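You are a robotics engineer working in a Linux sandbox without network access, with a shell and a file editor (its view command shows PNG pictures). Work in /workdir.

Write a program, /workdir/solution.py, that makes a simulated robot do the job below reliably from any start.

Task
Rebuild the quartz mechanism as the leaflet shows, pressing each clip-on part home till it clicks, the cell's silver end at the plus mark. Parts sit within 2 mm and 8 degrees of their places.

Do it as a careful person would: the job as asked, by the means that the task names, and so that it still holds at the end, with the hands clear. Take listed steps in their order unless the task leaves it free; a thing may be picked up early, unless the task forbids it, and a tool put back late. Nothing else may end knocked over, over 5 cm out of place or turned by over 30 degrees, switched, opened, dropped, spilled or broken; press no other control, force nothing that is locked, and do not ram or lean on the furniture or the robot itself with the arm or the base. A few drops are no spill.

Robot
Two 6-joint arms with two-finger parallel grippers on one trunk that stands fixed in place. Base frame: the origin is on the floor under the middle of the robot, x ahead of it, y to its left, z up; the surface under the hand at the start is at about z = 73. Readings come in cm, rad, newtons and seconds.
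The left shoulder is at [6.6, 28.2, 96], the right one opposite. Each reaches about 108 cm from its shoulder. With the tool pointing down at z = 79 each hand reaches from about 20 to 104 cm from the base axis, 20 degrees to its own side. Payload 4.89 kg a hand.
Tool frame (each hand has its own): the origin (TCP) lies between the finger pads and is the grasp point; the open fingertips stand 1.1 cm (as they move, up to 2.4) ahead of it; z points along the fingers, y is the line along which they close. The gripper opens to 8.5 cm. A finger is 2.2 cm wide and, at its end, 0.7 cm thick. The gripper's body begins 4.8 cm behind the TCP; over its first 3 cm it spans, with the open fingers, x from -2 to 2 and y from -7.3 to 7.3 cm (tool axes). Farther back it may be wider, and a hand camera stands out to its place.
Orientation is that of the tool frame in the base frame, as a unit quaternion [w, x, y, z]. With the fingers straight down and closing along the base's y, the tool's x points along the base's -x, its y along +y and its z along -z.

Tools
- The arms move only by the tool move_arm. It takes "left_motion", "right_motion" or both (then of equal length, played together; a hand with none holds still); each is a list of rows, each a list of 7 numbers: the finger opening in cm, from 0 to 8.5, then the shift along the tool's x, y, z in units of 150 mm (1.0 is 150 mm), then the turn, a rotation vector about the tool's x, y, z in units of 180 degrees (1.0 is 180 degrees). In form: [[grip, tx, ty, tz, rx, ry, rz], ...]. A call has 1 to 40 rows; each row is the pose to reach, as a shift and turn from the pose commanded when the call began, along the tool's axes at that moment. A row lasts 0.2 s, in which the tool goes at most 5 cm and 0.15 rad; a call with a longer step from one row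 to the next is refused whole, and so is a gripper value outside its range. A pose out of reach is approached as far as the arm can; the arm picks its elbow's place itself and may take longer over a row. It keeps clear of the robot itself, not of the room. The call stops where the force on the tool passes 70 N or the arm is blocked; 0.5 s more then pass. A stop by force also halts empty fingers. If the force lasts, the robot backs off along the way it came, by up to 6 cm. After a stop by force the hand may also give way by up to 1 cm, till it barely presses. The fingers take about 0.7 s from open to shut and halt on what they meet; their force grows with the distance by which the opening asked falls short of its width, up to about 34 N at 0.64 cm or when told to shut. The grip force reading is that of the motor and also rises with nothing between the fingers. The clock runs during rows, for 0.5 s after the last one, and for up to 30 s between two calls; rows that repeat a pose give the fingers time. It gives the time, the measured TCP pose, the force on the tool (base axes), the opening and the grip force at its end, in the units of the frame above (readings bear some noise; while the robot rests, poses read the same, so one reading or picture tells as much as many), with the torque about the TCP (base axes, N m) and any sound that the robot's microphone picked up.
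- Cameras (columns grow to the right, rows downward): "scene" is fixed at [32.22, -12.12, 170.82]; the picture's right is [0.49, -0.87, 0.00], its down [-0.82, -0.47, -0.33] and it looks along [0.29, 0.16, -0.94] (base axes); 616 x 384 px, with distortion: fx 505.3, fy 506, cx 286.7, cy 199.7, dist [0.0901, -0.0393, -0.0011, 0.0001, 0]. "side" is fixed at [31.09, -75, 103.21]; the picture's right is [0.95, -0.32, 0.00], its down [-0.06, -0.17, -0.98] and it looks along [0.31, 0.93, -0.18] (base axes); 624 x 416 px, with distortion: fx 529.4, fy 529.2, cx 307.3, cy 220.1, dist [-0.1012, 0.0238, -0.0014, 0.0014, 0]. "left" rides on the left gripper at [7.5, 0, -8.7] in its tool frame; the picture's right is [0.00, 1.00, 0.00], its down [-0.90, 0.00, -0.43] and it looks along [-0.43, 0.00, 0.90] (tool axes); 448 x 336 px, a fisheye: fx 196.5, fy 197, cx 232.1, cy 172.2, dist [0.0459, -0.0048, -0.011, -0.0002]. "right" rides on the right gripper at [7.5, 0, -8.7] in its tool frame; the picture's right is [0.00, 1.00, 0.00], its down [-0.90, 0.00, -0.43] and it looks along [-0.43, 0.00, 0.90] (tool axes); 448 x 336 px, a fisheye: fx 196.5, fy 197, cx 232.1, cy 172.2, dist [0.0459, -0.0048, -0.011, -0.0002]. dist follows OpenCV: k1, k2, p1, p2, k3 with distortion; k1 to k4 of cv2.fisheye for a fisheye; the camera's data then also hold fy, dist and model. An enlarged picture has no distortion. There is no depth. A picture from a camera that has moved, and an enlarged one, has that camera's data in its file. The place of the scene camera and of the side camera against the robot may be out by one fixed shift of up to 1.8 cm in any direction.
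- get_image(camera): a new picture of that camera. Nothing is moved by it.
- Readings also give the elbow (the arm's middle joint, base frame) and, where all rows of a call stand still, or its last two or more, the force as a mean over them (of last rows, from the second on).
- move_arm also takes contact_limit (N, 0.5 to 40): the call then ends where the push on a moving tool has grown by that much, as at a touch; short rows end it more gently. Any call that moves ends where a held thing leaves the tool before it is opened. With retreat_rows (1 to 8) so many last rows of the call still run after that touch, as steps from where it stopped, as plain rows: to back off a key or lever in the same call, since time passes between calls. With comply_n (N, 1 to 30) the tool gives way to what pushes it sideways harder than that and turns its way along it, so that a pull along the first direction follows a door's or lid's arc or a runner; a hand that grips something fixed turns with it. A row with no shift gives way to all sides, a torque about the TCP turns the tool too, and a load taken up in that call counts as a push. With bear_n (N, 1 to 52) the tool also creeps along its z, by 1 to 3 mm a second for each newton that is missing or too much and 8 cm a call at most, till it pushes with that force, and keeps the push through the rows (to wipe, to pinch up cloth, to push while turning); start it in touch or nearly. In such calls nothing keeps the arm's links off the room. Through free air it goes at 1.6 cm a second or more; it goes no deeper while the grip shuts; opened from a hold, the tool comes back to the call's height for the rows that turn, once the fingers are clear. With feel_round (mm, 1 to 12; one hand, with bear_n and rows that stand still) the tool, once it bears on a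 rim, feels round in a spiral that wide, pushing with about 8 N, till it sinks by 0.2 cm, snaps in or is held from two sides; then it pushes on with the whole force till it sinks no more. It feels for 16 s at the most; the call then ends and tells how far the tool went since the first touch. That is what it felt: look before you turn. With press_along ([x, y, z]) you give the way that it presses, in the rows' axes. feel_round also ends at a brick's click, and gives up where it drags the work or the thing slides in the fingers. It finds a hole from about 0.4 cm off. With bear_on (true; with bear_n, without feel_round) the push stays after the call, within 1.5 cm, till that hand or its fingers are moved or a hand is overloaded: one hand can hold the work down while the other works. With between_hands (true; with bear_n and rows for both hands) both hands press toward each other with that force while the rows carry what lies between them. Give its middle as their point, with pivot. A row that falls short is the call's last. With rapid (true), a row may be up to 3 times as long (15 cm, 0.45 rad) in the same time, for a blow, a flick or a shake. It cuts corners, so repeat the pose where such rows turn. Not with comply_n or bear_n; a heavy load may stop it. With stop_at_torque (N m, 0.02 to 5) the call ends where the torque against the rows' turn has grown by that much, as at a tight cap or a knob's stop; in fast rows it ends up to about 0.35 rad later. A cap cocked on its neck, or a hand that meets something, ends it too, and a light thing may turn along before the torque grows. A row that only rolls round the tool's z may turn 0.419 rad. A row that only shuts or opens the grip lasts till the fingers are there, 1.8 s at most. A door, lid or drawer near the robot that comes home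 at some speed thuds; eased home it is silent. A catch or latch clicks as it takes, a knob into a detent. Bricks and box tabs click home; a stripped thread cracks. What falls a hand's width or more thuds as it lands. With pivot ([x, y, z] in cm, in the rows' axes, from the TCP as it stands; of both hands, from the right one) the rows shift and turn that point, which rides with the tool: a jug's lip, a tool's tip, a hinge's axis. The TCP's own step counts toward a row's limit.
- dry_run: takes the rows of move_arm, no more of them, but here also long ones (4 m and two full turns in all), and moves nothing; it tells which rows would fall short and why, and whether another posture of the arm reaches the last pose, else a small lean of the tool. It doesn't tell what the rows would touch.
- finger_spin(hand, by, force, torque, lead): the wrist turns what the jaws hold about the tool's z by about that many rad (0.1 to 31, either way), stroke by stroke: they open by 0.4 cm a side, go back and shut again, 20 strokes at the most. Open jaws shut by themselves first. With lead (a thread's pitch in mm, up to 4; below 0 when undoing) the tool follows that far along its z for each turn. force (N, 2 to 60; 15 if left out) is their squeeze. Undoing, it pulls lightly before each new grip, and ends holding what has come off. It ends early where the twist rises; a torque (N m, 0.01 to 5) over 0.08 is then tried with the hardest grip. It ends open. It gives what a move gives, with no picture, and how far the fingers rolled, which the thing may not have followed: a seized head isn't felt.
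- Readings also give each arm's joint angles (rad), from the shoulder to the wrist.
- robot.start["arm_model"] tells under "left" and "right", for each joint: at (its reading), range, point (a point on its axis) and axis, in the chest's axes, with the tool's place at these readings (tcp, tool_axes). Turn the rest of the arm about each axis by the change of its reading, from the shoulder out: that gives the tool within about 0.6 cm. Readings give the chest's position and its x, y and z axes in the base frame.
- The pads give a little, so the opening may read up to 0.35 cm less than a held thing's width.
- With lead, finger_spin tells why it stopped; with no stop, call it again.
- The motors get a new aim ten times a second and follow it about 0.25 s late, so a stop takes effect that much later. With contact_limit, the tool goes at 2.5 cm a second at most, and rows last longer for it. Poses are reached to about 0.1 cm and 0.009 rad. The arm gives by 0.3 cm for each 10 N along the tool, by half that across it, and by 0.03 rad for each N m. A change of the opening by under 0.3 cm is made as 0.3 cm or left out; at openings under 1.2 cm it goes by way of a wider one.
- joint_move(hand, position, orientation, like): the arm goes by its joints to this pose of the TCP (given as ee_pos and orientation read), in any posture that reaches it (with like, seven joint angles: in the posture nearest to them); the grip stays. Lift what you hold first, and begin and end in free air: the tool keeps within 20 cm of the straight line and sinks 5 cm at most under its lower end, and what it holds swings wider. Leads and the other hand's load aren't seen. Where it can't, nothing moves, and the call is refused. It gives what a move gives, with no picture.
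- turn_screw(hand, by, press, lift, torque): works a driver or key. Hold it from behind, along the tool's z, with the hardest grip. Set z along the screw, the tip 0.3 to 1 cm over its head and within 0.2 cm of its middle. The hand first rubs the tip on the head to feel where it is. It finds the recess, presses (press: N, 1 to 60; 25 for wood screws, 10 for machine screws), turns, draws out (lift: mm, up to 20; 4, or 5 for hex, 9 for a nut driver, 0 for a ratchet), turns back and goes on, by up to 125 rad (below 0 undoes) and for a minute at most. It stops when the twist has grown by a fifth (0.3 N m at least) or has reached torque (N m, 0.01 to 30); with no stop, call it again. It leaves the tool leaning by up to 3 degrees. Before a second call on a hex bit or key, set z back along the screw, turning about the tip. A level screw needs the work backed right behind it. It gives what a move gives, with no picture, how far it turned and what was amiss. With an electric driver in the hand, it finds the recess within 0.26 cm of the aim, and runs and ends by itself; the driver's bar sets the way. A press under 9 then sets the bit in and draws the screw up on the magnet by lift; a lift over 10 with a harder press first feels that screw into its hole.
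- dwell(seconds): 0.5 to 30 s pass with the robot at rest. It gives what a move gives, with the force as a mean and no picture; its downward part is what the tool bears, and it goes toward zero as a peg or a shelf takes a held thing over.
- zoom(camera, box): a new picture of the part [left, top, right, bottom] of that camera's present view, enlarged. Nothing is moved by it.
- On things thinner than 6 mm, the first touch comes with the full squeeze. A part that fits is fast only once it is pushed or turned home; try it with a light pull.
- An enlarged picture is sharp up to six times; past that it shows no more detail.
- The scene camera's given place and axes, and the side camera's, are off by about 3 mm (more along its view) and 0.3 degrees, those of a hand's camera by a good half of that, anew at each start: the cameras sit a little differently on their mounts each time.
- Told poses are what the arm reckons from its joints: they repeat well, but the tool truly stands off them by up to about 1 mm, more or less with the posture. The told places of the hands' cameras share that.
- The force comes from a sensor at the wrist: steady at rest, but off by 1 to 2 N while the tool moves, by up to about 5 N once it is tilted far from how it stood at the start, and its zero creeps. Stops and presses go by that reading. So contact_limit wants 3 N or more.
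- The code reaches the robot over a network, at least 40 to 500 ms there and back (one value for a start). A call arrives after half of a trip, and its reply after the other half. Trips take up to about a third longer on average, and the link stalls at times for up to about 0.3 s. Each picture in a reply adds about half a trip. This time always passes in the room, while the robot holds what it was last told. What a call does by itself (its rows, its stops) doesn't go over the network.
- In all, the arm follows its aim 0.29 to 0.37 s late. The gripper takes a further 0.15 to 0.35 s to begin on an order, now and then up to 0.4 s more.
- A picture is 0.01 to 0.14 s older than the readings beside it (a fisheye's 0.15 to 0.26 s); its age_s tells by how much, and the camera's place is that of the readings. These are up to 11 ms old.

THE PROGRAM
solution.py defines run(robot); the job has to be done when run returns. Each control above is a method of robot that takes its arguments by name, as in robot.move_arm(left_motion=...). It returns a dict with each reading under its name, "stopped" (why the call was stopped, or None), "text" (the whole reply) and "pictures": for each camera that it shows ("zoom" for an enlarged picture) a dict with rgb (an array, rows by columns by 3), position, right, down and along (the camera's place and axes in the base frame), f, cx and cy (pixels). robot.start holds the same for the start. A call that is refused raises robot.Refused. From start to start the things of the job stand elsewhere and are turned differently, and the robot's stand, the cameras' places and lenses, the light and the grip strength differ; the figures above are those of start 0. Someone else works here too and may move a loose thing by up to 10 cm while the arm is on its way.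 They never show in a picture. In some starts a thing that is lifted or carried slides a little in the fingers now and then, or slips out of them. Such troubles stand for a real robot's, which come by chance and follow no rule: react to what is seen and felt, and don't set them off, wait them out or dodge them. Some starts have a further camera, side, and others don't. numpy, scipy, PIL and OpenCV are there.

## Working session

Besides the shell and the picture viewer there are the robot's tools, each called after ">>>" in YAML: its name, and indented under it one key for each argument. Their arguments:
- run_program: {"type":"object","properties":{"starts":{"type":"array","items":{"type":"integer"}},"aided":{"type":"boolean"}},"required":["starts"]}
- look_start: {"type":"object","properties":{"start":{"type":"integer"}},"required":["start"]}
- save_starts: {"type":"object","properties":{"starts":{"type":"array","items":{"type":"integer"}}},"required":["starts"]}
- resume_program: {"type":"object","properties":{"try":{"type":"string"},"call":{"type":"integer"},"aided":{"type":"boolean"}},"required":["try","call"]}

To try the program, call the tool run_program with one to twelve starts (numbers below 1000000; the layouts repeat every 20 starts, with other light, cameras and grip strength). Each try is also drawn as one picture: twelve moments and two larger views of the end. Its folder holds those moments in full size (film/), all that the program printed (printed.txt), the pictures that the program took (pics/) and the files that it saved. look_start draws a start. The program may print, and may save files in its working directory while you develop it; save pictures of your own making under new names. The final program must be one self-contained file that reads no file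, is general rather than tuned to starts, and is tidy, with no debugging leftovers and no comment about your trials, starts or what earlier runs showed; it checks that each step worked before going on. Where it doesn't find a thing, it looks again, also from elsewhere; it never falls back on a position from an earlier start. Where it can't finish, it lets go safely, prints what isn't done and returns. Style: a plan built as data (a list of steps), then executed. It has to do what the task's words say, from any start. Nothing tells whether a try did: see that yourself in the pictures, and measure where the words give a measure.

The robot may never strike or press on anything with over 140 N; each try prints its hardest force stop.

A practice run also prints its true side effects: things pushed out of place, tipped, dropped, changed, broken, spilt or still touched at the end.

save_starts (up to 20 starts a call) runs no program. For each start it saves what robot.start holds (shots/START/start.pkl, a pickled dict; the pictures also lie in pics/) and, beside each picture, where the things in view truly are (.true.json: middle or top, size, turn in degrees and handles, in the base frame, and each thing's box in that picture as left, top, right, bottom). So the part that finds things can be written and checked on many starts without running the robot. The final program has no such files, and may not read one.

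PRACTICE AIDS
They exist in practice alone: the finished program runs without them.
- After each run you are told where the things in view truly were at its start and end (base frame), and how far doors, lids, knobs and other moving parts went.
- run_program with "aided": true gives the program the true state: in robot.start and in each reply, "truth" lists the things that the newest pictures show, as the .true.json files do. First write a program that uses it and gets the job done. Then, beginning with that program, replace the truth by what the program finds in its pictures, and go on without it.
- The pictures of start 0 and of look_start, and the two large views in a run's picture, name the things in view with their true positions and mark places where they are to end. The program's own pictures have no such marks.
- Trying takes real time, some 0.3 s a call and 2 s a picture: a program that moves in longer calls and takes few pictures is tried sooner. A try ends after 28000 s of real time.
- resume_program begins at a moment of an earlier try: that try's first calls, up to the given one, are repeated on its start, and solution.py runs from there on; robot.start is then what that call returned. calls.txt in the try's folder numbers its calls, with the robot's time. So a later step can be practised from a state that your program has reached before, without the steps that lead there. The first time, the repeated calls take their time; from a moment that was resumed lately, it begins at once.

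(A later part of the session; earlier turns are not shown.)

```bash
cd /workdir; cat src/f_finding.py src/g_seeing.py
```

```text
# ---------------------------------------------------------------- finding things on the table

TABLE = 73.0
CELLS, CORNER, PLAN_SIZE = 6.0, np.array([24.0, -42.0]), (456, 564)
LAYERS = (0.15, 1.1, 2.1)

# Brightness, redness and blueness, as logarithms relative to the table's wood.
TINTS = {"wood": (0, 0, 0), "smoke": (-0.35, 0.05, 0), "white": (0.4, -0.2, 0.28), "dark": (-0.65, -0.18, 0.26),
         "yellow": (0.2, -0.09, -0.34), "blue": (0.1, -0.43, 0.56), "green": (-0.1, -0.55, -0.06),
         "red": (-0.1, 0.5, 0.25), "copper": (-0.45, 0.42, -0.38)}
TINT_SPREAD = np.array([0.13, 0.06, 0.06], np.float32)


def disc(r):
    return ring_edge(0, 0, r, 0, r / 3)[:, :2]


def oblong(x0, x1, y0, y1):
    return box(x0, x1, y0, y1, 0, 0).outline


# How things look from above: patches of tint, how high they lie over the thing's foot, and the
# turns to try, in degrees.
Mark = namedtuple("Mark", "patches height turns")
ANY_TURN, FACING = range(0, 360, 10), range(-130, -49, 2)
MARKS = {
    "housing": Mark([("dark", oblong(-5, 5, -4.75, 4.8)), ("white", oblong(-7.2, -5.3, -5.3, 5.3)),
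                     ("white", oblong(5.3, 7.2, -5.3, 5.3))], 0, FACING),
    "leaflet": Mark([("white", oblong(-21, 21, 0, 0.8)), ("wood", oblong(-21, 21, -2, -0.3)),
                     ("wood", oblong(-24, -21.3, 0, 1)), ("wood", oblong(21.3, 24, 0, 1))], 0.15, FACING),
    "stator plate": Mark([("white", SHAPES["stator plate"][0].outline)], 0.15, ANY_TURN),
    "copper coil": Mark([("copper", oblong(-0.45, 0.45, -1.05, 1.05))], 0.6, ANY_TURN[:18]),
    "bridge plate": Mark([("dark", SHAPES["bridge plate"][0].outline)], 0.25, ANY_TURN),
    "hanger plate": Mark([("white", SHAPES["hanger plate"][0].outline)], 0.15, ANY_TURN),
    "blue gear": Mark([("blue", disc(1.3))], 0.15, [0]),
    "red gear": Mark([("red", disc(1.5))], 0.15, [0]),
    "green gear": Mark([("green", disc(0.8))], 0.15, [0]),
    "red cell": Mark([("red", oblong(-2.42, 1.36, -0.7, 0.7)), ("white", oblong(1.4, 2.45, -0.6, 0.6))],
                     1.0, ANY_TURN),
    "yellow gear": Mark([("yellow", disc(1.4))], 0.15, [0]),
    "white gear": Mark([("white", disc(1.2))], 0.15, [0]),
    "setting wheel": Mark([("dark", disc(0.78))], 1.0, [0]),
    "rotor": Mark([("dark", disc(0.38))], 1.0, [0]),
    "smoky cover": Mark([("smoke", oblong(-5.03, 5.03, -2.94, 2.94))], 1.5, range(0, 180, 6)),
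}


BENCH = oblong(-70, 35, -24, 50)  # its top, from the jig that is fixed on it


def board_mark(board, names):
    """A board looks like the parts that are still on it."""
    patches = [(tint, outline + at[:2]) for name, at in BOARDS[board].items() if name in names and name in MARKS
               for tint, outline in MARKS[name].patches]
    return Mark(patches, 2.1, FACING)


def tint_shares(view):
    """How much each pixel looks like each tint; None if the view shows too little of the table."""
    r, g, b = np.log(view.smooth + 4).transpose(2, 0, 1)
    colour = np.dstack([(r + g + b) / 3, r - g, b - g])
    wood = (np.abs(colour[..., 1] - 0.24) < 0.15) & (np.abs(colour[..., 2] + 0.28) < 0.18)
    if wood.mean() < 0.1:
        return None
    wood &= colour[..., 0] > np.percentile(colour[wood, 0], 90) - 0.5
    colour -= np.median(colour[wood], axis=0)
    light, weight = (cv2.blur(np.float32(m), (201, 201)) for m in (colour[..., 0] * wood, wood))
    colour[..., 0] -= light / (weight + 0.05)
    misfit = (((colour[:, :, None] - np.float32(list(TINTS.values()))) / TINT_SPREAD) ** 2).sum(axis=3)
    shares = np.exp((misfit.min(axis=2, keepdims=True) - misfit) / 2)
    return shares / shares.sum(axis=2, keepdims=True)


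def stencil(outlines, size, origin):
    """The share of each cell of a plan that these outlines cover."""
    image = np.zeros(size, np.uint8)
    for outline in outlines:
        corners = np.round((outline * CELLS + origin)[:, ::-1] * 16).astype(np.int32)
        cv2.fillPoly(image, [corners], 255, cv2.LINE_8, 4)
    return np.float32(image / 255)


def mean_under(image, mask):
    return cv2.filter2D(image, -1, mask / mask.sum(), borderType=cv2.BORDER_CONSTANT).clip(0, 1)


class TablePlan:
    """The tints of the table as seen from above, at several heights; all views agree at the true one."""

    def __init__(self, views):
        cells = np.dstack(np.meshgrid(*map(np.arange, PLAN_SIZE), indexing="ij")) / CELLS + CORNER
        seen = [(view, shares) for view in views if (shares := tint_shares(view)) is not None]
        self.views, self.layers = views, []
        for height in LAYERS:
            points = np.dstack([cells, np.full(PLAN_SIZE, TABLE + height)])
            total = np.zeros((*PLAN_SIZE, len(TINTS)), np.float32)
            for view, shares in seen:
                pixels = view.project(points)
                clear = view.inside(pixels) & (pixels[..., 1] < view.finger_row)
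                column, row = np.round(pixels[clear]).astype(int).T
                total[clear] += view.f * shares[row, column]
            total /= total.sum(axis=2, keepdims=True) + 1e-6
            self.layers.append(dict(zip(TINTS, total.transpose(2, 0, 1).copy())))

    def scores(self, mark, turn):
        """How well the mark, turned so, fits at each place: (the height of its foot, scores) for each layer."""
        half = int(max(norm(outline, axis=1).max() for _, outline in mark.patches) * CELLS) + 8
        tints = [tint for tint, _ in mark.patches]
        masks = [stencil([outline @ pose(yaw=turn)[:2, :2].T], (2 * half + 1,) * 2, half)
                 for _, outline in mark.patches]
        near, far = (cv2.dilate(sum(masks), cv2.getStructuringElement(cv2.MORPH_ELLIPSE, (k, k))) > 0
                     for k in (3, 11))
        for height, layer in zip(LAYERS, self.layers):
            if height > mark.height - 0.5:
                score = np.mean([np.sqrt(mean_under(layer[tint], mask)) for tint, mask in zip(tints, masks)], 0) ** 2
                if "wood" not in tints:
                    ground = layer["wood"] + layer["smoke"] * ("smoke" not in tints)
                    score *= mean_under(ground, np.float32(far & ~near))
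                yield TABLE + max(round(height - mark.height), 0), score

    def find(self, mark, count=1):
        """The poses at which the mark fits best, each with a score from 0 to 1."""
        best, stance = np.zeros(PLAN_SIZE, np.float32), np.zeros((*PLAN_SIZE, 2))
        for turn in np.radians(mark.turns):
            for foot, score in self.scores(mark, turn):
                stance[score > best], best = (foot, turn), np.maximum(best, score)
        found = []
        for _ in range(count):
            cell = np.unravel_index(best.argmax(), PLAN_SIZE)
            found.append(Fit(pose(*(np.array(cell) / CELLS + CORNER), *stance[cell]), float(best[cell])))
            cv2.circle(best, (int(cell[1]), int(cell[0])), int(2 * CELLS), 0, -1)
        return found

    def likeness(self, shape, T):
        """How well the views bear out the edges of a shape that stands about there."""
        supports = []
        for view in self.views:
            pixel = view.project(carry(T, (0, 0, 0.5)))
            if view.inside(pixel, 15) and pixel[1] < view.finger_row - 10:
                start = search(shape, [T], view, 0.7)[0].pose
                supports.append(fit(shape, start, [view], [0.3, 0.3, 0.05, 0, 0, 0.1], reaches=(3, 2, 2)).support)
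        return np.mean(supports or [0.4])

    def region(self, outlines, T):
        return stencil([outline @ T[:2, :2].T + T[:2, 3] for outline in outlines], PLAN_SIZE, -CORNER * CELLS)

    def keep_to(self, outline, T):
        """Forgets all that lies outside an outline."""
        inside = self.region([outline], T)
        for layer in self.layers:
            for image in layer.values():
                image *= inside

    def erase(self, outlines, T):
        """Makes what has been accounted for look like bare wood."""
        gone = cv2.dilate(self.region(outlines, T), np.ones((7, 7))) > 0
        for layer in self.layers:
            for tint, image in layer.items():
                image[gone] = tint == "wood"
# ---------------------------------------------------------------- where everything is

SEEN, SURE = 0.4, 0.55


def hole_contrast(view, cover):
    """How much the place of the cover's hole differs, all round, from the plastic beside it."""
    rings = np.array([[ring_edge(*COVER_HOLE, r, 2.05, r * np.pi / 8)[:, :3] for r in radii]
                      for radii in ((0.08, 0.14, 0.2), (0.39, 0.45, 0.51))])
    contrasts = []
    for shift in product((-0.08, 0, 0.08), (-0.08, 0, 0.08), [0]):
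        inner, outer = (np.log(view.sample(pixels).mean(axis=0) + 4)
                        for pixels in view.project(carry(cover, rings + shift)))
        contrasts.append(np.percentile(norm(inner - outer, axis=1), 30))
    return max(contrasts)


def locate(name, views, around):
    """The pose of a part that may lie any way up, about a place in plan."""
    shape, (middle, size) = ALL_ROUND[name], ball_of(name)
    rough, fine = ([view.shrunk(min(pixels * norm(view.eye - around) / view.f / size, 1)) for view in views]
                   for pixels in (24, 60))

    def refine(T, pictures):
        return fit(shape, T, pictures, [0.5] * 3 + [0.3] * 3, reaches=(4, 3, 3, 2, 2, 1.5), frame=T @ twist(middle))

    def evidence(found, pictures):
        T = found.pose
        return (found.support - 0.35) * sum(len(apart(view.outline(shape, T, spacing=2), carry(inv(T), view.eye), size / 12))
                                            for view in pictures)

    span, starts = np.arange(-1, 1, size / (16 + 8 * size)) * (1 + size / 2), []
    for low in (TABLE, TABLE + 2.3):
        places = np.array(list(product(around[0] + span, around[1] + span, np.arange(low, low + 2.3, size / 12))))
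        count = 8000 if PARTS[name].teeth is None else 1200
        starts += search_all_round(shape, middle, size, rough, places, count)[:40]
    likely = sorted((refine(start.pose, rough) for start in starts), key=lambda found: -evidence(found, rough))
    flips = [about(middle, np.pi * axis) for axis in np.vstack([np.zeros(3), np.eye(3)])]
    return max((refine(refine(found.pose @ flip, rough).pose, fine) for found in likely[:8] for flip in flips),
               key=lambda found: evidence(found, fine))


class Scene:
    """The poses of the things, and the ways to measure them in pictures."""

    def __init__(self):
        self.where, self.placed, self.in_vain = {}, [], []
        self.board_of = {name: board for board, names in BOARDS.items() for name in names}

    def seat(self, name):
        return self.where["housing"] @ PARTS[name].seat

    def middle(self, name):
        return carry(self.where[name], (0, 0, 0.6))

    def built(self):
        """What stands in the housing and may hide something."""
        return [(SHAPES[name], self.seat(name)) for name in self.placed if name != "smoky cover"]

    def obstacles(self, *left_out):
        """Points on all that stands on the bench."""
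        return np.vstack([cloud(SHAPES[name], T) for name, T in self.where.items()
                          if name not in (*left_out, "leaflet")])

    def leaflet(self):
        return cloud(SHAPES["leaflet"], self.where["leaflet"], 0.8)

    def set_board(self, board, T):
        self.where[board] = T
        for name, home in self.board_of.items():
            if home == board:
                self.where[name] = T @ pose(*BOARDS[board][name])

    def read_plan(self, plan):
        """Finds all that is still to be fitted. Gives the names of what it does not find."""
        for name in ("housing", "leaflet"):
            if name not in self.where:
                found = plan.find(MARKS[name])[0]
                if found.support < 0.35:
                    return [name]
                height = TABLE + FLOOR_HEIGHT * (name == "housing")
                self.where[name] = pose(*found.pose[:2, 3], height, yaw_of(found.pose))
        plan.keep_to(BENCH, self.where["housing"])
        plan.erase([JIG[0].outline, oblong(-1.5, 1.5, 4, 7.9 if "hanger plate" in self.placed else 5.9)],
                   self.where["housing"])
        plan.erase([oblong(-25, 25, 0, 40)], self.where["leaflet"])
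        missing = []
        for board in BOARDS:
            names = [name for name, home in self.board_of.items() if home == board]
            mark = board_mark(board, names)
            if mark.patches:
                found = plan.find(mark)[0]
                if found.support > 0.3:
                    self.set_board(board, found.pose)
                elif board not in self.where:
                    missing.append(board)
                    continue
            slots = [SLOTS[name][0].outline + BOARDS[board][name][:2] for name in names if name in SLOTS]
            plan.erase([outline for _, outline in mark.patches] + slots, self.where[board])
        for name in dict.fromkeys([*LOOSE, *PARTS]):
            if name not in self.placed and name not in self.board_of:
                found = self.likeliest(name, plan)
                if found.support < 0.12:
                    missing.append(name)
                    self.where.pop(name, None)
                else:
                    self.where[name] = found.pose
                    if name == "smoky cover":
                        self.where[name] = min(self.rests(name), key=lambda T: T[2, 3])
                    plan.erase([outline for _, outline in MARKS[name].patches], found.pose)
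        return missing

    def likeliest(self, name, plan):
        """Where a loose part matches best by tint and by outline; places tried in vain count less."""
        found = [Fit(None, 0.0)]
        for T, score in plan.find(MARKS[name], 4) if name in MARKS else []:
            if score > 0.2:
                score *= plan.likeness(SHAPES[name], T) * 0.7 ** self.times_in_vain(name, T[:2, 3])
                found.append(Fit(T, score))
        return best_of(found)

    def doubt(self, name):
        """A part was not found where it was thought to be."""
        at = self.where[name][:2, 3]
        if name in MARKS and self.times_in_vain(name, at):
            self.board_of.pop(name, None)
        self.in_vain.append((name, at))

    def times_in_vain(self, name, at):
        return sum(other == name and norm(place - at) < 1.5 for other, place in self.in_vain)

    def rests(self, name):
        """The ways in which a part may lie about where it was last seen."""
        T = self.where[name]
        if name in self.board_of or T[2, 3] > TABLE and self.inside("housing", T, 0, JIG[1]):
            return [T]
        T, edge, heights = pose(*T[:2, 3], TABLE, yaw_of(T)), 2.8 if name == "red cell" else 1.2, {0.0}
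        for other in (*BOARDS, "smoky cover"):
            if other in self.where and other not in (name, *self.placed) and self.inside(other, T, edge):
                feet = [self.where[other]] if other in BOARDS else self.rests(other)
                heights |= {foot[2, 3] - TABLE + SHAPES[other][0].z1 for foot in feet}
                heights -= {0.0} if self.inside(other, T, -edge) else set()
        for board, places in BOARDS.items():
            if name in places and norm(carry(self.where[board], places[name])[:2] - T[:2, 3]) < 1.5:
                heights.add(places[name][2])
        rests = [pose(z=height) @ T for height in heights]
        if name == "red cell" and len(heights) > 1:
            rests += [T @ twist((0, 0, 0.55), (0, lean, 0)) for lean in (-0.22, 0.22)]
        return rests

    def way_off_cover(self, name):
        """The way that leads a loose part off the loose cover; zero if the two are apart."""
        cover, T = "smoky cover", self.where[name]
        loose = set(self.where) - {*self.placed, *self.board_of}
        if name != cover and {name, cover} <= loose and self.inside(cover, T, radius_of(name)):
            return unit((T - self.where[cover])[:3, 3] * (1, 1, 0))
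        return np.zeros(3)

    def inside(self, other, T, margin, block=None):
        half = (block or SHAPES[other][0]).outline.max(axis=0)
        return (np.abs(carry(inv(self.where[other]), T[:3, 3])[:2]) < half + margin).all()

    def measure(self, name, view):
        """Measures a part where it waits. Tells whether it is there."""
        shape, before = SHAPES[name], self.where[name]
        if name in SLOTS:
            found = self.measure_in_slot(name, view)
        else:
            play = [0.3, 0.3, 0.06, 0.002, 0.03 if name == "red cell" else 0.002, 0.1]
            for radius, widest in ((1.0, 8), (2.5, 20)):
                turns = [0] if PARTS[name].teeth is not None else np.radians(range(-widest, widest + 1, 4))
                starts = [P @ pose(yaw=turn) for T in self.rests(name) for P in phases(name, T) for turn in turns]
                found = best_of(fit(shape, start.pose, [view], play)
                                for start in search(shape, starts, view, radius)[:3])
                if found.support > SURE:
                    break
        if found.support < SURE:
            return False
        T = found.pose
        if name == "smoky cover":
            T = max((T, T @ pose(yaw=np.pi)), key=lambda P: hole_contrast(view, P))
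        if name in self.board_of:
            board, turn = self.board_of[name], wrap(yaw_of(T) - yaw_of(before)) * (radius_of(name) > 1.8)
            self.set_board(board, pose(*T[:2, 3], 0, turn) @ pose(*-before[:2, 3]) @ self.where[board])
        self.where[name] = T
        return True

    def measure_in_slot(self, name, view):
        """A thin part leans in its slot. Gives the pose in which it would stand upright there."""
        plate, axis = SHAPES[name][0], np.array([1, 0, 0] if name == "circuit card" else [0, 1, 0])
        starts = [self.where[name] @ pose(yaw=turn) for turn in np.radians([-4, 0, 4])]
        shapes = [[*SLOTS[name], Turned(plate, about((0, 0, 0.33), axis * lean))] for lean in (-0.09, 0, 0.09)]
        return best_of(fit(shape, search(shape, starts, view, 0.9)[0].pose, [view], [0.3, 0.3, 0.04, 0, 0, 0.05])
                       for shape in shapes)

    def measure_held(self, name, hand, held, view):
        """Fits a part in the hand's frame; it may have slid since it was last seen there."""
        shape, pads = SHAPES[name], hand.at @ pose(z=0.2 - tip_depth(hand.gap))
        starts, roll, spin, enough = [hand.at @ held], 0.003, 0.05 if PARTS[name].teeth else 0.01, 0.85
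        if PARTS[name].teeth is not None:
            starts = [search(shape, phases(name, starts[0]), view, 0.25)[0].pose]
        elif "contact" in name:
            starts = [starts[0] @ about((0, 0, 1.55), (0, turn, 0)) for turn in (-0.08, -0.04, 0, 0.04, 0.08)]
            shape, roll, enough = CONTACT_FOOT, 0.03, SEEN
        near = best_of(fit(shape, T, [view], [0.1, 0.05, 0.03, roll, 0.02, spin], frame=pads) for T in starts)
        if near.support > enough:
            return Fit(inv(hand.at) @ near.pose, near.support)
        swivels = name == "bridge plate"
        slides = product((0, -0.25, -0.5), (-12, -6, 0, 6, 12), (-8, -4, 0, 4, 8) if swivels else [0])
        starts = [P for down, pitch, turn in slides for P in phases(
            name, pads @ twist((0, 0, down), np.radians([0, pitch, turn])) @ inv(pads) @ near.pose)]
        play = [0.3, 0.05, 0.3, 0.03 if swivels else roll, 0.15, 0.1 if swivels else spin]
        slid = best_of(fit(shape, start.pose, [view], play, prior=near.pose, frame=pads)
                       for start in search(shape, starts, view, 0.6)[:2])
        found = slid if slid.support > near.support + 0.15 else near
        return Fit(inv(hand.at) @ found.pose, found.support)

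    def measure_housing(self, views, shades=()):
        """Measures the housing on its jig, looking farther if it is not where it was."""
        before, shades = self.where["housing"], [*self.built(), *shades]
        for radius, turns in ((0.35, [0]), (1.2, range(-8, 9, 2))):
            start = search(HOUSING, [before @ pose(yaw=np.radians(turn)) for turn in turns], views[0], radius, shades)
            found = fit(HOUSING, start[0].pose, views, [0.1, 0.1, 0.05, 0.002, 0.002, 0.01], shades,
                        reaches=(8, 6, 4, 3, 2, 2))
            if found.support > SEEN:
                self.where["housing"] = pose(*found.pose[:2, 3], TABLE + FLOOR_HEIGHT, yaw_of(found.pose))
                return pose(*found.pose[:3, 3], yaw_of(found.pose))
        raise Trouble("the housing is not to be seen")

    def is_seated(self, name, view):
        shape, seat = SHAPES[name], self.seat(name)
        shades = [*self.built(), (HOUSING, self.where["housing"])]
        start = search(shape, phases(name, seat), view, 0.15, shades)[0].pose
        found = fit(shape, start, [view], [0.1, 0.1, 0.05, 0.01, 0.01, 0.05], shades)
        return found.support > SEEN - 0.1 and norm(found.pose[:3, 3] - seat[:3, 3]) < 0.3
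```

```bash
cd /workdir; cat src/h_grasping.py src/i_work.py src/k_plan.py
```

```text
# ---------------------------------------------------------------- grasps for a part that lies anyhow

Pinch = namedtuple("Pinch", "frame width patch")
Grasp = namedtuple("Grasp", "merit pose part width opening grounded usual")


def pinch(axis, *spans, T=np.eye(4)):
    """A block of a part, to be pinched across one of its axes; the patch is where the pads can touch it."""
    middle, k = np.mean(spans, axis=1), "xyz".index(axis)
    patch = lattice(*spans[:k], (middle[k],) * 2, *spans[k + 1:], step=0.06)
    turn = {"x": (0, 0, np.pi / 2), "y": (0, 0, 0), "z": (np.pi / 2, 0, 0)}[axis]
    return Pinch(T @ twist(middle, turn), np.ptp(spans[k]), carry(T, patch))


def across(r, z0, z1):
    return pinch("y", (0, 0), (-r, r), (z0, z1))


def gear_pinches(name):
    r, hub = radius_of(name), SHAPES[name][1]
    return [across(0.28, hub.z0, hub.z1), across(r, 0, 0.135), pinch("z", (-r, r), (-0.2, 0.2), (0, 0.135))]


CONTACT_PINCHES = [pinch("x", (-0.064, 0.064), (-0.6, 0.6), (0.18, 1.8)), pinch("y", (-0.064, 0.064), (-0.6, 0.6), (0.2, 1.8))]

# The first pinch of each part is that of its usual grip.
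PINCHES = {
    **{name: gear_pinches(name) for name in PARTS if "gear" in name},
    "stator plate": [pinch("x", (-0.48, 0.48), (0, 1.9), (0, 0.145)), pinch("x", (-0.48, 1.94), (-1.9, -0.2), (0, 0.145)),
                     pinch("y", (0.5, 1.9), (-1.906, -0.148), (0, 0.145)), pinch("z", (-0.45, 0.45), (-1.9, 1.9), (0, 0.145))],
    "rotor": [across(0.28, 0.5, 1.85), across(0.453, 0, 0.184), pinch("z", (-0.15, 0.15), (-0.15, 0.15), (0, 1.85))],
    "copper coil": [pinch("x", (-0.5, 0.5), (-1.1, 1.1), (0.5, 1.0)), pinch("y", (-0.45, 0.45), (-1.917, 1.917), (0, 0.148)),
                    pinch("z", (-0.3, 0.3), (-1.1, 1.1), (0, 1.248))],
    "circuit card": [pinch("y", (0.8, 1.9), (-0.083, 0.083), (0.2, 1.9)), pinch("y", (-1.9, 0), (-0.083, 0.083), (0.2, 1.9)),
                     pinch("x", (-1.9, 1.9), (-0.083, 0.083), (0.2, 1.9))],
    "bridge plate": [pinch("x", (-3.2, 4.4), (-1.6, -0.8), (0, 0.266)), pinch("y", (-0.6, 0.2), (-1.0, 2.35), (0, 0.266)),
                     pinch("y", (-0.9, 0.9), (-0.86, 0.86), (0, 0.266), T=pose(3.2, -1.2, 0, -0.68))],
    "silver contact": CONTACT_PINCHES,
    "gold contact": CONTACT_PINCHES,
    "smoky cover": [pinch("y", (-4.5, 4.5), (-2.94, 2.94), (0.9, 2.05))],
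    "hanger plate": [pinch("x", (-1.5, 1.5), (-0.4, 1.4), (0, 0.135)), pinch("y", (-0.7, 0.7), (-0.5, 2.5), (0, 0.135)),
                     pinch("z", (-1.5, 1.5), (-0.5, 2.0), (0, 0.135))],
    "setting wheel": [across(0.75, 0, 1.03), pinch("z", (-0.3, 0.3), (-0.3, 0.3), (0, 1.13))],
    "red cell": [pinch("y", (-2.2, 2.2), (-0.72, 0.72), (0.72, 0.72))],
}


def spins(name):
    """The turns that leave a part as it is."""
    if name == "red cell":
        return [about((0, 0, 0.72), (turn, 0, 0)) for turn in np.radians(range(0, 360, 10))]
    return [pose(yaw=turn) for turn in np.radians(range(0, 360, 15) if PARTS[name].teeth is not None else [0])]


def usual_grips(name):
    """Places for the fingertips, in the part's frame, from which it can be fitted."""
    part = PARTS[name]
    if part.teeth is not None:
        return [part.grip, pose(z=max(SHAPES[name][-1].z1 - 0.6 - part.grip[2, 3], 0)) @ part.grip]
    return [part.grip, part.grip @ pose(yaw=np.pi)] if name in ("red cell", "smoky cover") else [part.grip]


def lowest_tips(points, fingertips, width, opening):
    """How far along their axis the fingertips stand when the hand first comes near one of the points."""
    x, y, z = carry(inv(fingertips), points).T
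    y = np.abs(y)
    return max(np.max(z[(x > back - 0.06) & (x < front + 0.06) & (y > near + 0.04) & (y < far + 0.08)], initial=-9) - low
               for back, front, near, far, low, _ in hand_blocks(width, opening)) - tip_depth(width)


def approaches(name):
    """Ways to come at a part: (fingertips in its frame, pinch, whether it can be fitted from that grip)."""
    leans = {"stator plate": (0, 10, -55), "hanger plate": (0, 25, -25, 35, -35)}.get(name, (0, 10, -10))
    for grip, lean in product(usual_grips(name), np.radians(leans)):
        yield grip @ twist(turn=(0, lean, 0)), PINCHES[name][0], True
    for block, side, lean in product(PINCHES[name], (0, np.pi), np.radians(range(0, 360, 12))):
        T = block.frame @ pose(yaw=side) @ twist(turn=(0, lean, 0))
        x = carry(inv(T), block.patch)[:, 0]
        for aside in np.arange(x.min() - 0.8, x.max() + 0.9, 0.32):
            yield T @ pose(aside), block, False


def grasps(name, T, others, hand):
    """The grasps for a part at this pose among the points of other things, the best first."""
    own, found = surface(ALL_ROUND[name], T, 0.12), []
    points, ways = np.vstack([own, others]), list(approaches(name))
    for lying, (grip, block, usual) in product([T @ spin for spin in spins(name)], ways):
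        fingertips = lying @ grip
        wrist = carry(fingertips, (0, 0, 26.6))
        if (fingertips[2, 2] < 0.66 or fingertips[2, 0] < -0.58 or abs(hand.twist_of(fingertips)) > 2.75
                or norm(wrist[:2] - hand.pivot) > 90):
            continue
        x, _, z = carry(inv(grip), block.patch).T
        x, z = x[np.abs(x) < PAD_HALF - 0.05], z[np.abs(x) < PAD_HALF - 0.05]
        for opening in (min(block.width + more, 8.5) for more in (0.9, 0.5)) if len(x) else ():
            lowest = lowest_tips(points, fingertips, block.width, opening)
            for level in {max(level, lowest + 0.08) for level in ([0] if usual else z.max() - np.array([0.45, 0.8, 1.3]))}:
                grounded = level < lowest + 0.1 and z.max() - level < 0.3
                level = lowest if grounded else level
                bite, gripped = z.max() - level, np.column_stack([x, z])[z > level + 0.04]
                if bite > (0.1 if abs(fingertips[2, 0]) > 0.35 else 0.24):
                    merit = (2 * min(bite, 0.6) + 0.5 * min(norm(np.ptp(gripped, axis=0)), 1) + fingertips[2, 2]
                             + 0.6 * (opening - block.width) + 0.5 * min(level - lowest, 0.3))
                    found.append(Grasp(merit, hand_at(fingertips @ pose(z=level), block.width), lying, block.width,
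                                       opening, grounded, usual))
    return sorted(found, key=lambda grasp: -grasp.merit)


def second_grip(name, held, width):
    """The best usual grip for the other hand while one holds a part so: (room, its pose in the part's frame)."""
    body = [lattice((back, front), (max(near, 0), far), (low, high), step=0.25 if near > 0 else 1.2)
            for back, front, near, far, low, high in hand_blocks(width, width + 0.5)]
    body = carry(inv(held), np.vstack([block * (1, side, 1) for block in body for side in (-1, 1)]))
    part = PARTS[name]
    poses = [spin @ hand_at(grip, part.width) for spin in spins(name) for grip in usual_grips(name)]
    return max(((min(clearance(body, P, part.width, part.width + 0.6), 0.5), P) for P in poses), key=lambda pair: pair[0])
# ---------------------------------------------------------------- the work

TRAVEL, LOOKOUT = 83.4, 109.0
OVER_GEARS = 1.4  # the fingertips keep so far over the housing's floor when they set a gear in
FEELING = [(0, 0)] * 2 + [far * np.array(way) for far in (0.08, 0.16) for way in ((1, 0), (-1, 0), (0, 1), (0, -1))]


class Workshop:
    """The steps of the job. Each raises Trouble if it did not work."""

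    def __init__(self, robot):
        self.hands = [Hand(robot, side) for side in ("right", "left")]
        self.scene, self.hand = Scene(), None
        self.held = self.source = self.home = self.backing = None

    # ---- getting about

    def travel(self, hand, goal, **options):
        """To a pose from above, keeping low and going round the leaflet."""
        start, end = above(hand.aim, TRAVEL), above(goal, TRAVEL)
        leaflet, back = self.scene.leaflet(), -self.scene.where["leaflet"][:3, 1]
        if clearance(leaflet, goal, 0, options.get("grip", hand.gap)) < 0.3:
            raise Trouble("there is no room beside the leaflet")
        needed = min(2.5, *(clearance(leaflet, T, 0, 8.5) - 0.2 for T in (start, end)))
        detours = [[twist(far * back) @ T for T in ends]
                   for far in (6, 12, 20) for ends in ([start], [end], [start, end])]
        for detour in ([], *detours, [above(start, LOOKOUT), above(end, LOOKOUT)]):
            route = [start, *detour, end]
            if all(clearance(leaflet, T, 0, 8.5) > needed
                   for a, b in zip(route, route[1:]) for T in hand.line(a, b, 2.0)):
                break
        hand.go(*route, goal, step=2.0 if hand.grip == 0 else 4.5, **options)

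    def park(self, hand):
        self.travel(hand, pose(42, 42 * hand.sign, 103, np.pi))

    def choose_hand(self, name):
        """Takes the arm that has to stretch least, and gets the other one out of its way."""
        places = [self.scene.where[name][:2, 3], self.scene.where["housing"][:2, 3]]

        def stretch(hand):
            across = max(-hand.sign * places[0][1] - 20, 0)
            return max(norm(place - hand.pivot) for place in places) + 20 * across - 4 * (hand is self.hand)

        chosen = min(self.hands, key=stretch)
        if self.hand not in (None, chosen):
            self.park(self.hand)
        self.hand = chosen
        return chosen

    def clear_hands(self, _=None):
        if self.hand:
            self.park(self.hand)
        self.hand = None

    # ---- looking round

    def check_cameras(self, _):
        for hand in self.hands:
            for x in (49.5, 45, 54, 41):
                hand.go(above(hand.aim, LOOKOUT), pose(x, 4 + 20 * hand.sign, LOOKOUT, np.pi), grip=2.0, rest=3)
                if hand.calibrate():
                    break

    def survey(self, wanted=None):
        """Looks over the whole bench, and again from elsewhere if something is missing."""
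        self.clear_hands()
        for ahead, aside in ((0, 0), (-4, 7), (3, -5)):
            views = []
            for hand in self.hands:
                y = 4 + hand.sign * (20 + aside)
                for x in (49.5 + ahead, 75 + ahead):
                    hand.go(above(hand.aim, LOOKOUT), pose(x, y, LOOKOUT, np.pi), grip=8.5, rest=4)
                    views += [hand.look((x + dx, y + dy, TABLE), 13.5) for dx in (-12.5, 8.5) for dy in (-11.5, 11.5)]
                hand.go(pose(42, 42 * hand.sign, LOOKOUT, np.pi))
            missing = [name for name in self.scene.read_plan(TablePlan(views)) if name == wanted or name not in PARTS]
            if not missing:
                return
        raise Trouble("not found: " + ", ".join(missing))

    def locate_housing(self, _):
        hand, housing = self.choose_hand("housing"), self.scene.where["housing"]
        self.travel(hand, housing @ hand_at(tips(0, 0, 7.5, -90), 8.5), grip=8.5, rest=3)
        self.scene.measure_housing([hand.look(housing[:3, 3], 8)])

    # ---- taking a part

    def grasp_of(self, name):
        """The hand's pose for taking a part, the opening to come with, and the part's pose in the hand."""
        part, T, hand = PARTS[name], self.scene.where[name], self.hand
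        if part.teeth is not None:
            spare = max(SHAPES[name][-1].z1 - 0.6 - part.grip[2, 3], 0)
            grips = [pose(z=higher, yaw=turn - yaw_of(T)) @ part.grip
                     for higher in (0, spare) for turn in np.radians(np.arange(0, 360, 10))]
        elif name in ("red cell", "smoky cover"):
            grips = [part.grip, part.grip @ pose(yaw=np.pi)]
        else:
            grips = [part.grip]
        T = T if name == "red cell" else pose(*T[:3, 3], yaw_of(T))
        near, leaflet = self.scene.obstacles(name, self.scene.board_of.get(name)), self.scene.leaflet()
        near, pull = near[norm(near[:, :2] - T[:2, 3], axis=1) < 12], self.scene.way_off_cover(name)

        def merit(choice):
            grasp, opening, _ = choice
            room = min(clearance(near, grasp, part.width, opening), clearance(leaflet, grasp, 0, 3) - 1, 0.6)
            wrist = abs(hand.twist_of(grasp))
            firmness = 2 * abs(grasp[:3, 1] @ pull) - grasp[2, 3]
            return min(room, 4 * room - 0.6) + 0.4 * opening + firmness - 0.1 * wrist - 5 * (wrist > 2.85)

        return max(((T @ hand_at(grip, part.width), min(part.width + more, 8.5), inv(hand_at(grip, part.width)))
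                    for grip in grips for more in (1.0, 0.6)), key=merit)

    def sight(self, name):
        """Goes over a part and measures it; surveys the bench again if it is gone."""
        for _ in range(3):
            if name in self.scene.where:
                hand = self.choose_hand(name)
                for higher in (0, 1.5):
                    grasp = self.grasp_of(name)[0]
                    hover = above(pose(z=2.5) @ grasp, TABLE + 7.6)
                    self.travel(hand, pose(z=higher) @ hover, grip=8.5 if PARTS[name].width > 2 else 3.0, rest=3)
                    if self.scene.measure(name, hand.look(self.scene.middle(name), radius_of(name) + 1.5 + higher)):
                        return hand
                self.scene.doubt(name)
            self.survey(name)
        raise Trouble(f"the {name} is not to be found")

    def take(self, name):
        if self.held is not None:
            return
        part, hand = PARTS[name], self.sight(name)
        grasp, opening, held = self.grasp_of(name)
        if abs(wrap(yaw_of(grasp) - yaw_of(hand.aim))) > 0.25:
            self.travel(hand, above(grasp, TABLE + 7.6))
        hand.go(above(grasp, hand.aim[2, 3]), grip=opening)
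        ready = pose(z=1.3) @ grasp
        if hand.aim[2, 3] - ready[2, 3] > 1.6 and hand.lower(ready):
            raise Trouble(f"the way down to the {name} is blocked")
        hand.settle(ready, 0.1)
        if hand.lower(grasp) and hand.at[2, 3] > grasp[2, 3] + 0.2:
            raise Trouble(f"the fingers met something over the {name}")
        if abs(hand.at[2, 3] - grasp[2, 3]) > 0.08:
            hand.send([pose(z=np.clip(grasp[2, 3] - hand.at[2, 3], -0.2, 0.2)) @ hand.aim] * 2)
        hand.fingers(0)
        if not hand.holds(part.width):
            raise Trouble(f"the fingers missed the {name}")
        missed_by = carry(inv(hand.at), grasp[:3, 3]) * (1, 0, 1)
        self.draw_off_cover(name)
        self.source, self.held, hand.clicked = grasp @ held, twist(missed_by) @ held @ part.hang, False
        hand.rise(2.5)
        self.check_hold(name)
        self.stand_back()
        self.scene.board_of.pop(name, None)
        del self.scene.where[name]

    def draw_off_cover(self, name):
        """A part may be caught on the loose cover; the other hand keeps that on the bench."""
        hand, way = self.hand, self.scene.way_off_cover(name)
        if way.any():
            corners = carry(self.scene.where["smoky cover"], list(product((-3.8, 3.8), (-1.6, 1.6), [2.1])))
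            self.hold_down(min(corners, key=lambda corner: corner @ way + hand.sign * corner[1]), 1.1)
            hand.go(twist(2.6 * way) @ hand.aim, step=0.2)
            if norm(hand.force[:2]) > 4:
                raise Trouble(f"the {name} is caught on the cover")

    def check_hold(self, name):
        if not self.hand.holds(PARTS[name].width):
            raise Trouble(f"the {name} is not in the fingers")

    def look_in_hand(self, name):
        self.check_hold(name)
        hand = self.hand
        view = hand.look(carry(hand.at @ self.held, (0, 0, 0.4)), radius_of(name) + 1.5)
        return view, self.scene.measure_held(name, hand, self.held, view)

    def over_bare_wood(self, name):
        """A pose near the housing in which the camera sees nothing else behind the held part."""
        hand, housing = self.hand, self.scene.where["housing"]
        T = above(self.seated_hand(name, housing), TRAVEL)
        eye, middle = (T @ hand.mount)[:3, 3], carry(T @ self.held, (0, 0, 0.6))
        leaflet, enough = self.scene.leaflet(), 1.2 * radius_of(name) + 1.6
        clutter = np.vstack([self.scene.obstacles(name), leaflet[leaflet[:, 2] < middle[2]]])
        shrink = (middle[2] - eye[2]) / (clutter[:, 2:] - eye[2])

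        def merit(shift):
            room = norm(eye + (clutter - shift - eye) * shrink - middle, axis=1).min()
            return min(room, enough) - 0.04 * norm(shift) - 0.03 * norm(T[:3, 3] + shift - hand.at[:3, 3])

        shifts = [housing[:3, :3] @ shift for shift in product(range(-16, 17), range(-13, 5), [0])]
        for spot in (twist(shift) @ T for shift in sorted(shifts, key=merit, reverse=True)):
            within_reach = norm(spot[:2, 3] - hand.pivot) < 84 and hand.sign * spot[1, 3] > -20
            if within_reach and clearance(leaflet, spot, 0, 8.5) > 2.5:
                return spot
        return T

    def examine(self, name):
        """Measures how the part sits in the fingers."""
        self.travel(self.hand, self.over_bare_wood(name), rest=3)
        _, found = self.look_in_hand(name)
        if found.support < SEEN - 0.1:
            raise Trouble(f"the {name} is not to be seen in the fingers")
        self.held = found.pose

    # ---- fitting it

    def seated_hand(self, name, housing):
        """The hand's pose when the part that it holds is home."""
        part, held = PARTS[name], self.held
        if part.teeth is not None:
            held = held @ pose(yaw=-yaw_of(held) - yaw_of(part.grip))
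        return housing @ part.seat @ inv(held)

    def line_up(self, name):
        """Brings the part just over its seat. If it seems to have slid on the way, it is examined anew."""
        part, hand, scene = PARTS[name], self.hand, self.scene
        hover = max(part.entry + 0.5, {"stator plate": 2.6, "rotor": 2.6, "smoky cover": 3.2}.get(name, 0))
        for again in (True, False):
            self.travel(hand, pose(z=hover) @ self.seated_hand(name, scene.where["housing"]), rest=3)
            view, found = self.look_in_hand(name)
            if not again or norm((found.pose - self.held)[:3, 3]) < 0.1:
                break
            self.examine(name)
        views = [hand.look(scene.where["housing"][:3, 3], 7.5), view]
        self.home = self.seated_hand(name, scene.measure_housing(views, [(SHAPES[name], hand.at @ self.held)]))
        ready = pose(z=part.entry + 0.25) @ self.home
        if hover > part.entry + 0.8:
            hand.go(above(self.home, hand.aim[2, 3]))
            if hand.lower(ready):
                raise Trouble(f"the way down is blocked for the {name}")
        hand.settle(ready, 0.07)

    def insert(self, name):
        """Sets the part on its pins or into its slot, feeling round the place that the camera gives."""
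        part, hand, home = PARTS[name], self.hand, self.home
        drop = part.drop
        if name in ARBORS:
            drop = max(drop, self.scene.where["housing"][2, 3] + OVER_GEARS + tip_depth(hand.gap) - home[2, 3])
        deepest = max(part.entry - 0.45, drop - 0.08)
        heights = [*part.entry + np.array([0.25, 0.25, 0.05, -0.1]), part.entry / 2 + deepest / 2, deepest, deepest]
        for x, y in FEELING:
            hand.send([twist(home[:3, :3] @ (x, y, 0) + (0, 0, height)) @ home for height in heights])
            self.check_hold(name)
            if hand.clicked or hand.at[2, 3] - home[2, 3] < max(part.entry - 0.17, drop + 0.13):
                break
            hand.send([pose(z=part.entry + 0.25 - deepest) @ hand.aim])
        else:
            raise Trouble(f"the {name} does not go in")
        end = twist((*(0.012 * hand.force[:2]), drop - deepest)) @ hand.aim
        if end[2, 3] < hand.aim[2, 3] - 0.3:
            hand.lower(end, 8.0)
        else:
            hand.send([end] * 2)

    def back_up(self, name):
        """The housing is held down by its cover."""
        self.hold_down(carry(self.scene.where["housing"], (3 * self.hand.sign, -3, 2.5)), 0.25)

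    def hold_down(self, point, depth):
        """The other hand, leaning to its own side, presses on the cover at this point."""
        other = next(hand for hand in self.hands if hand is not self.hand)
        touch = hand_at(tips(*point, 180, roll=35 * other.sign), 0)
        other.go(pose(z=3.4) @ touch @ pose(z=15), grip=0)
        self.backing = other
        other.go(pose(z=1.4) @ touch, step=2.5, rest=1)
        if not other.lower(pose(z=-0.3) @ touch):
            raise Trouble("the other hand does not feel the cover")
        pressing = other.line(other.aim, pose(z=-depth) @ other.aim, 0.25)
        other.send(pressing + pressing[-1:] * 2)

    def stand_back(self, _=None):
        if self.backing:
            other, self.backing = self.backing, None
            lifted = pose(z=other.at[2, 3] - other.aim[2, 3] + 1.3) @ other.aim
            other.go(lifted, lifted @ pose(z=15))
            self.park(other)

    def press_held(self, name):
        """A thin part is kept in the fingers till it has clicked."""
        hand = self.hand
        hand.press(22 if name in SLOTS else 24)
        if name in SLOTS and not hand.clicked and hand.at[2, 3] > self.home[2, 3] + 0.22:
            raise Trouble(f"the {name} did not go home")

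    def release(self, name):
        self.hand.let_go()
        self.held, self.scene.where[name] = None, self.scene.seat(name)
        self.hand.rise(3.0)

    def press_home(self, name):
        """If it has not clicked yet, shut fingers press on its middle."""
        hand = self.hand
        if not hand.clicked:
            touch = self.scene.seat(name) @ hand_at(PARTS[name].push, 0)
            hand.go(above(hand.aim, touch[2, 3] + 3), pose(z=3) @ touch, grip=0)
            hand.settle(pose(z=1) @ touch)
            hand.lower(pose(z=-0.3) @ touch)
            hand.press(44)
            hand.rise(3.0)
        if not hand.clicked:
            raise Trouble(f"the {name} did not click")

    def inspect(self, name):
        hand, seat = self.hand, self.scene.seat(name)
        hand.go(hand.aim, grip=8.5, rest=4)
        seen = self.scene.is_seated(name, hand.look(carry(seat, (0, 0, 0.4)), radius_of(name) + 1.5))
        if not (seen or hand.clicked):
            raise Trouble(f"the {name} is not in its seat")
        self.scene.placed.append(name)

    # ---- after trouble

    def recover(self, name):
        """Lifts the hands clear; a part that is not properly held is let go."""
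        self.stand_back()
        hand = self.hand
        if hand:
            if not (self.held is not None and hand.holds(PARTS[name].width)):
                self.held = None
                if hand.grip == 0:
                    hand.let_go()
            hand.rise(max(TRAVEL - hand.aim[2, 3], 1.0), rest=1)

    def put_back(self, name):
        """Sets what is still held down where it came from."""
        if self.held is not None:
            self.travel(self.hand, pose(z=2.5) @ self.source @ inv(self.held))
            self.hand.lower(self.source @ inv(self.held))
            self.hand.let_go()
            self.held = None
            self.hand.rise(3.0)
# ---------------------------------------------------------------- the plan

Step = namedtuple("Step", "action subject")
ATTEMPTS = 5


def make_plan():
    """The steps in order. After trouble, work goes back to the first step with the same subject."""
    plan = [Step("check_cameras", "cameras"), Step("survey", "bench"), Step("locate_housing", "bench")]
    for name, part in PARTS.items():
        actions = [("take", True), ("examine", True), ("line_up", True), ("insert", True), ("back_up", part.backed),
                   ("press_held", part.clips), ("release", True), ("press_home", part.clips),
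                   ("stand_back", part.backed), ("inspect", True)]
        plan += [Step(action, name) for action, needed in actions if needed]
    return plan + [Step("clear_hands", "hands")]


def run(robot):
    shop, plan, failures = Workshop(robot), make_plan(), Counter()

    def attempt(action, subject):
        try:
            getattr(shop, action)(subject)
            return True
        except (Trouble, robot.Refused) as trouble:
            print(f"{action} ({subject}): {trouble}")
            return False

    index = 0
    while index < len(plan):
        action, subject = plan[index]
        if attempt(action, subject):
            index += 1
            continue
        failures[subject] += 1
        attempt("recover", subject)
        if failures[subject] == ATTEMPTS:
            attempt("put_back", subject)
            attempt("clear_hands", subject)
            break
        index = [step.subject for step in plan].index(subject)
    left = [name for name in PARTS if name not in shop.scene.placed]
    print("Not fitted: " + ", ".join(left) if left else "The mechanism is rebuilt.")
```

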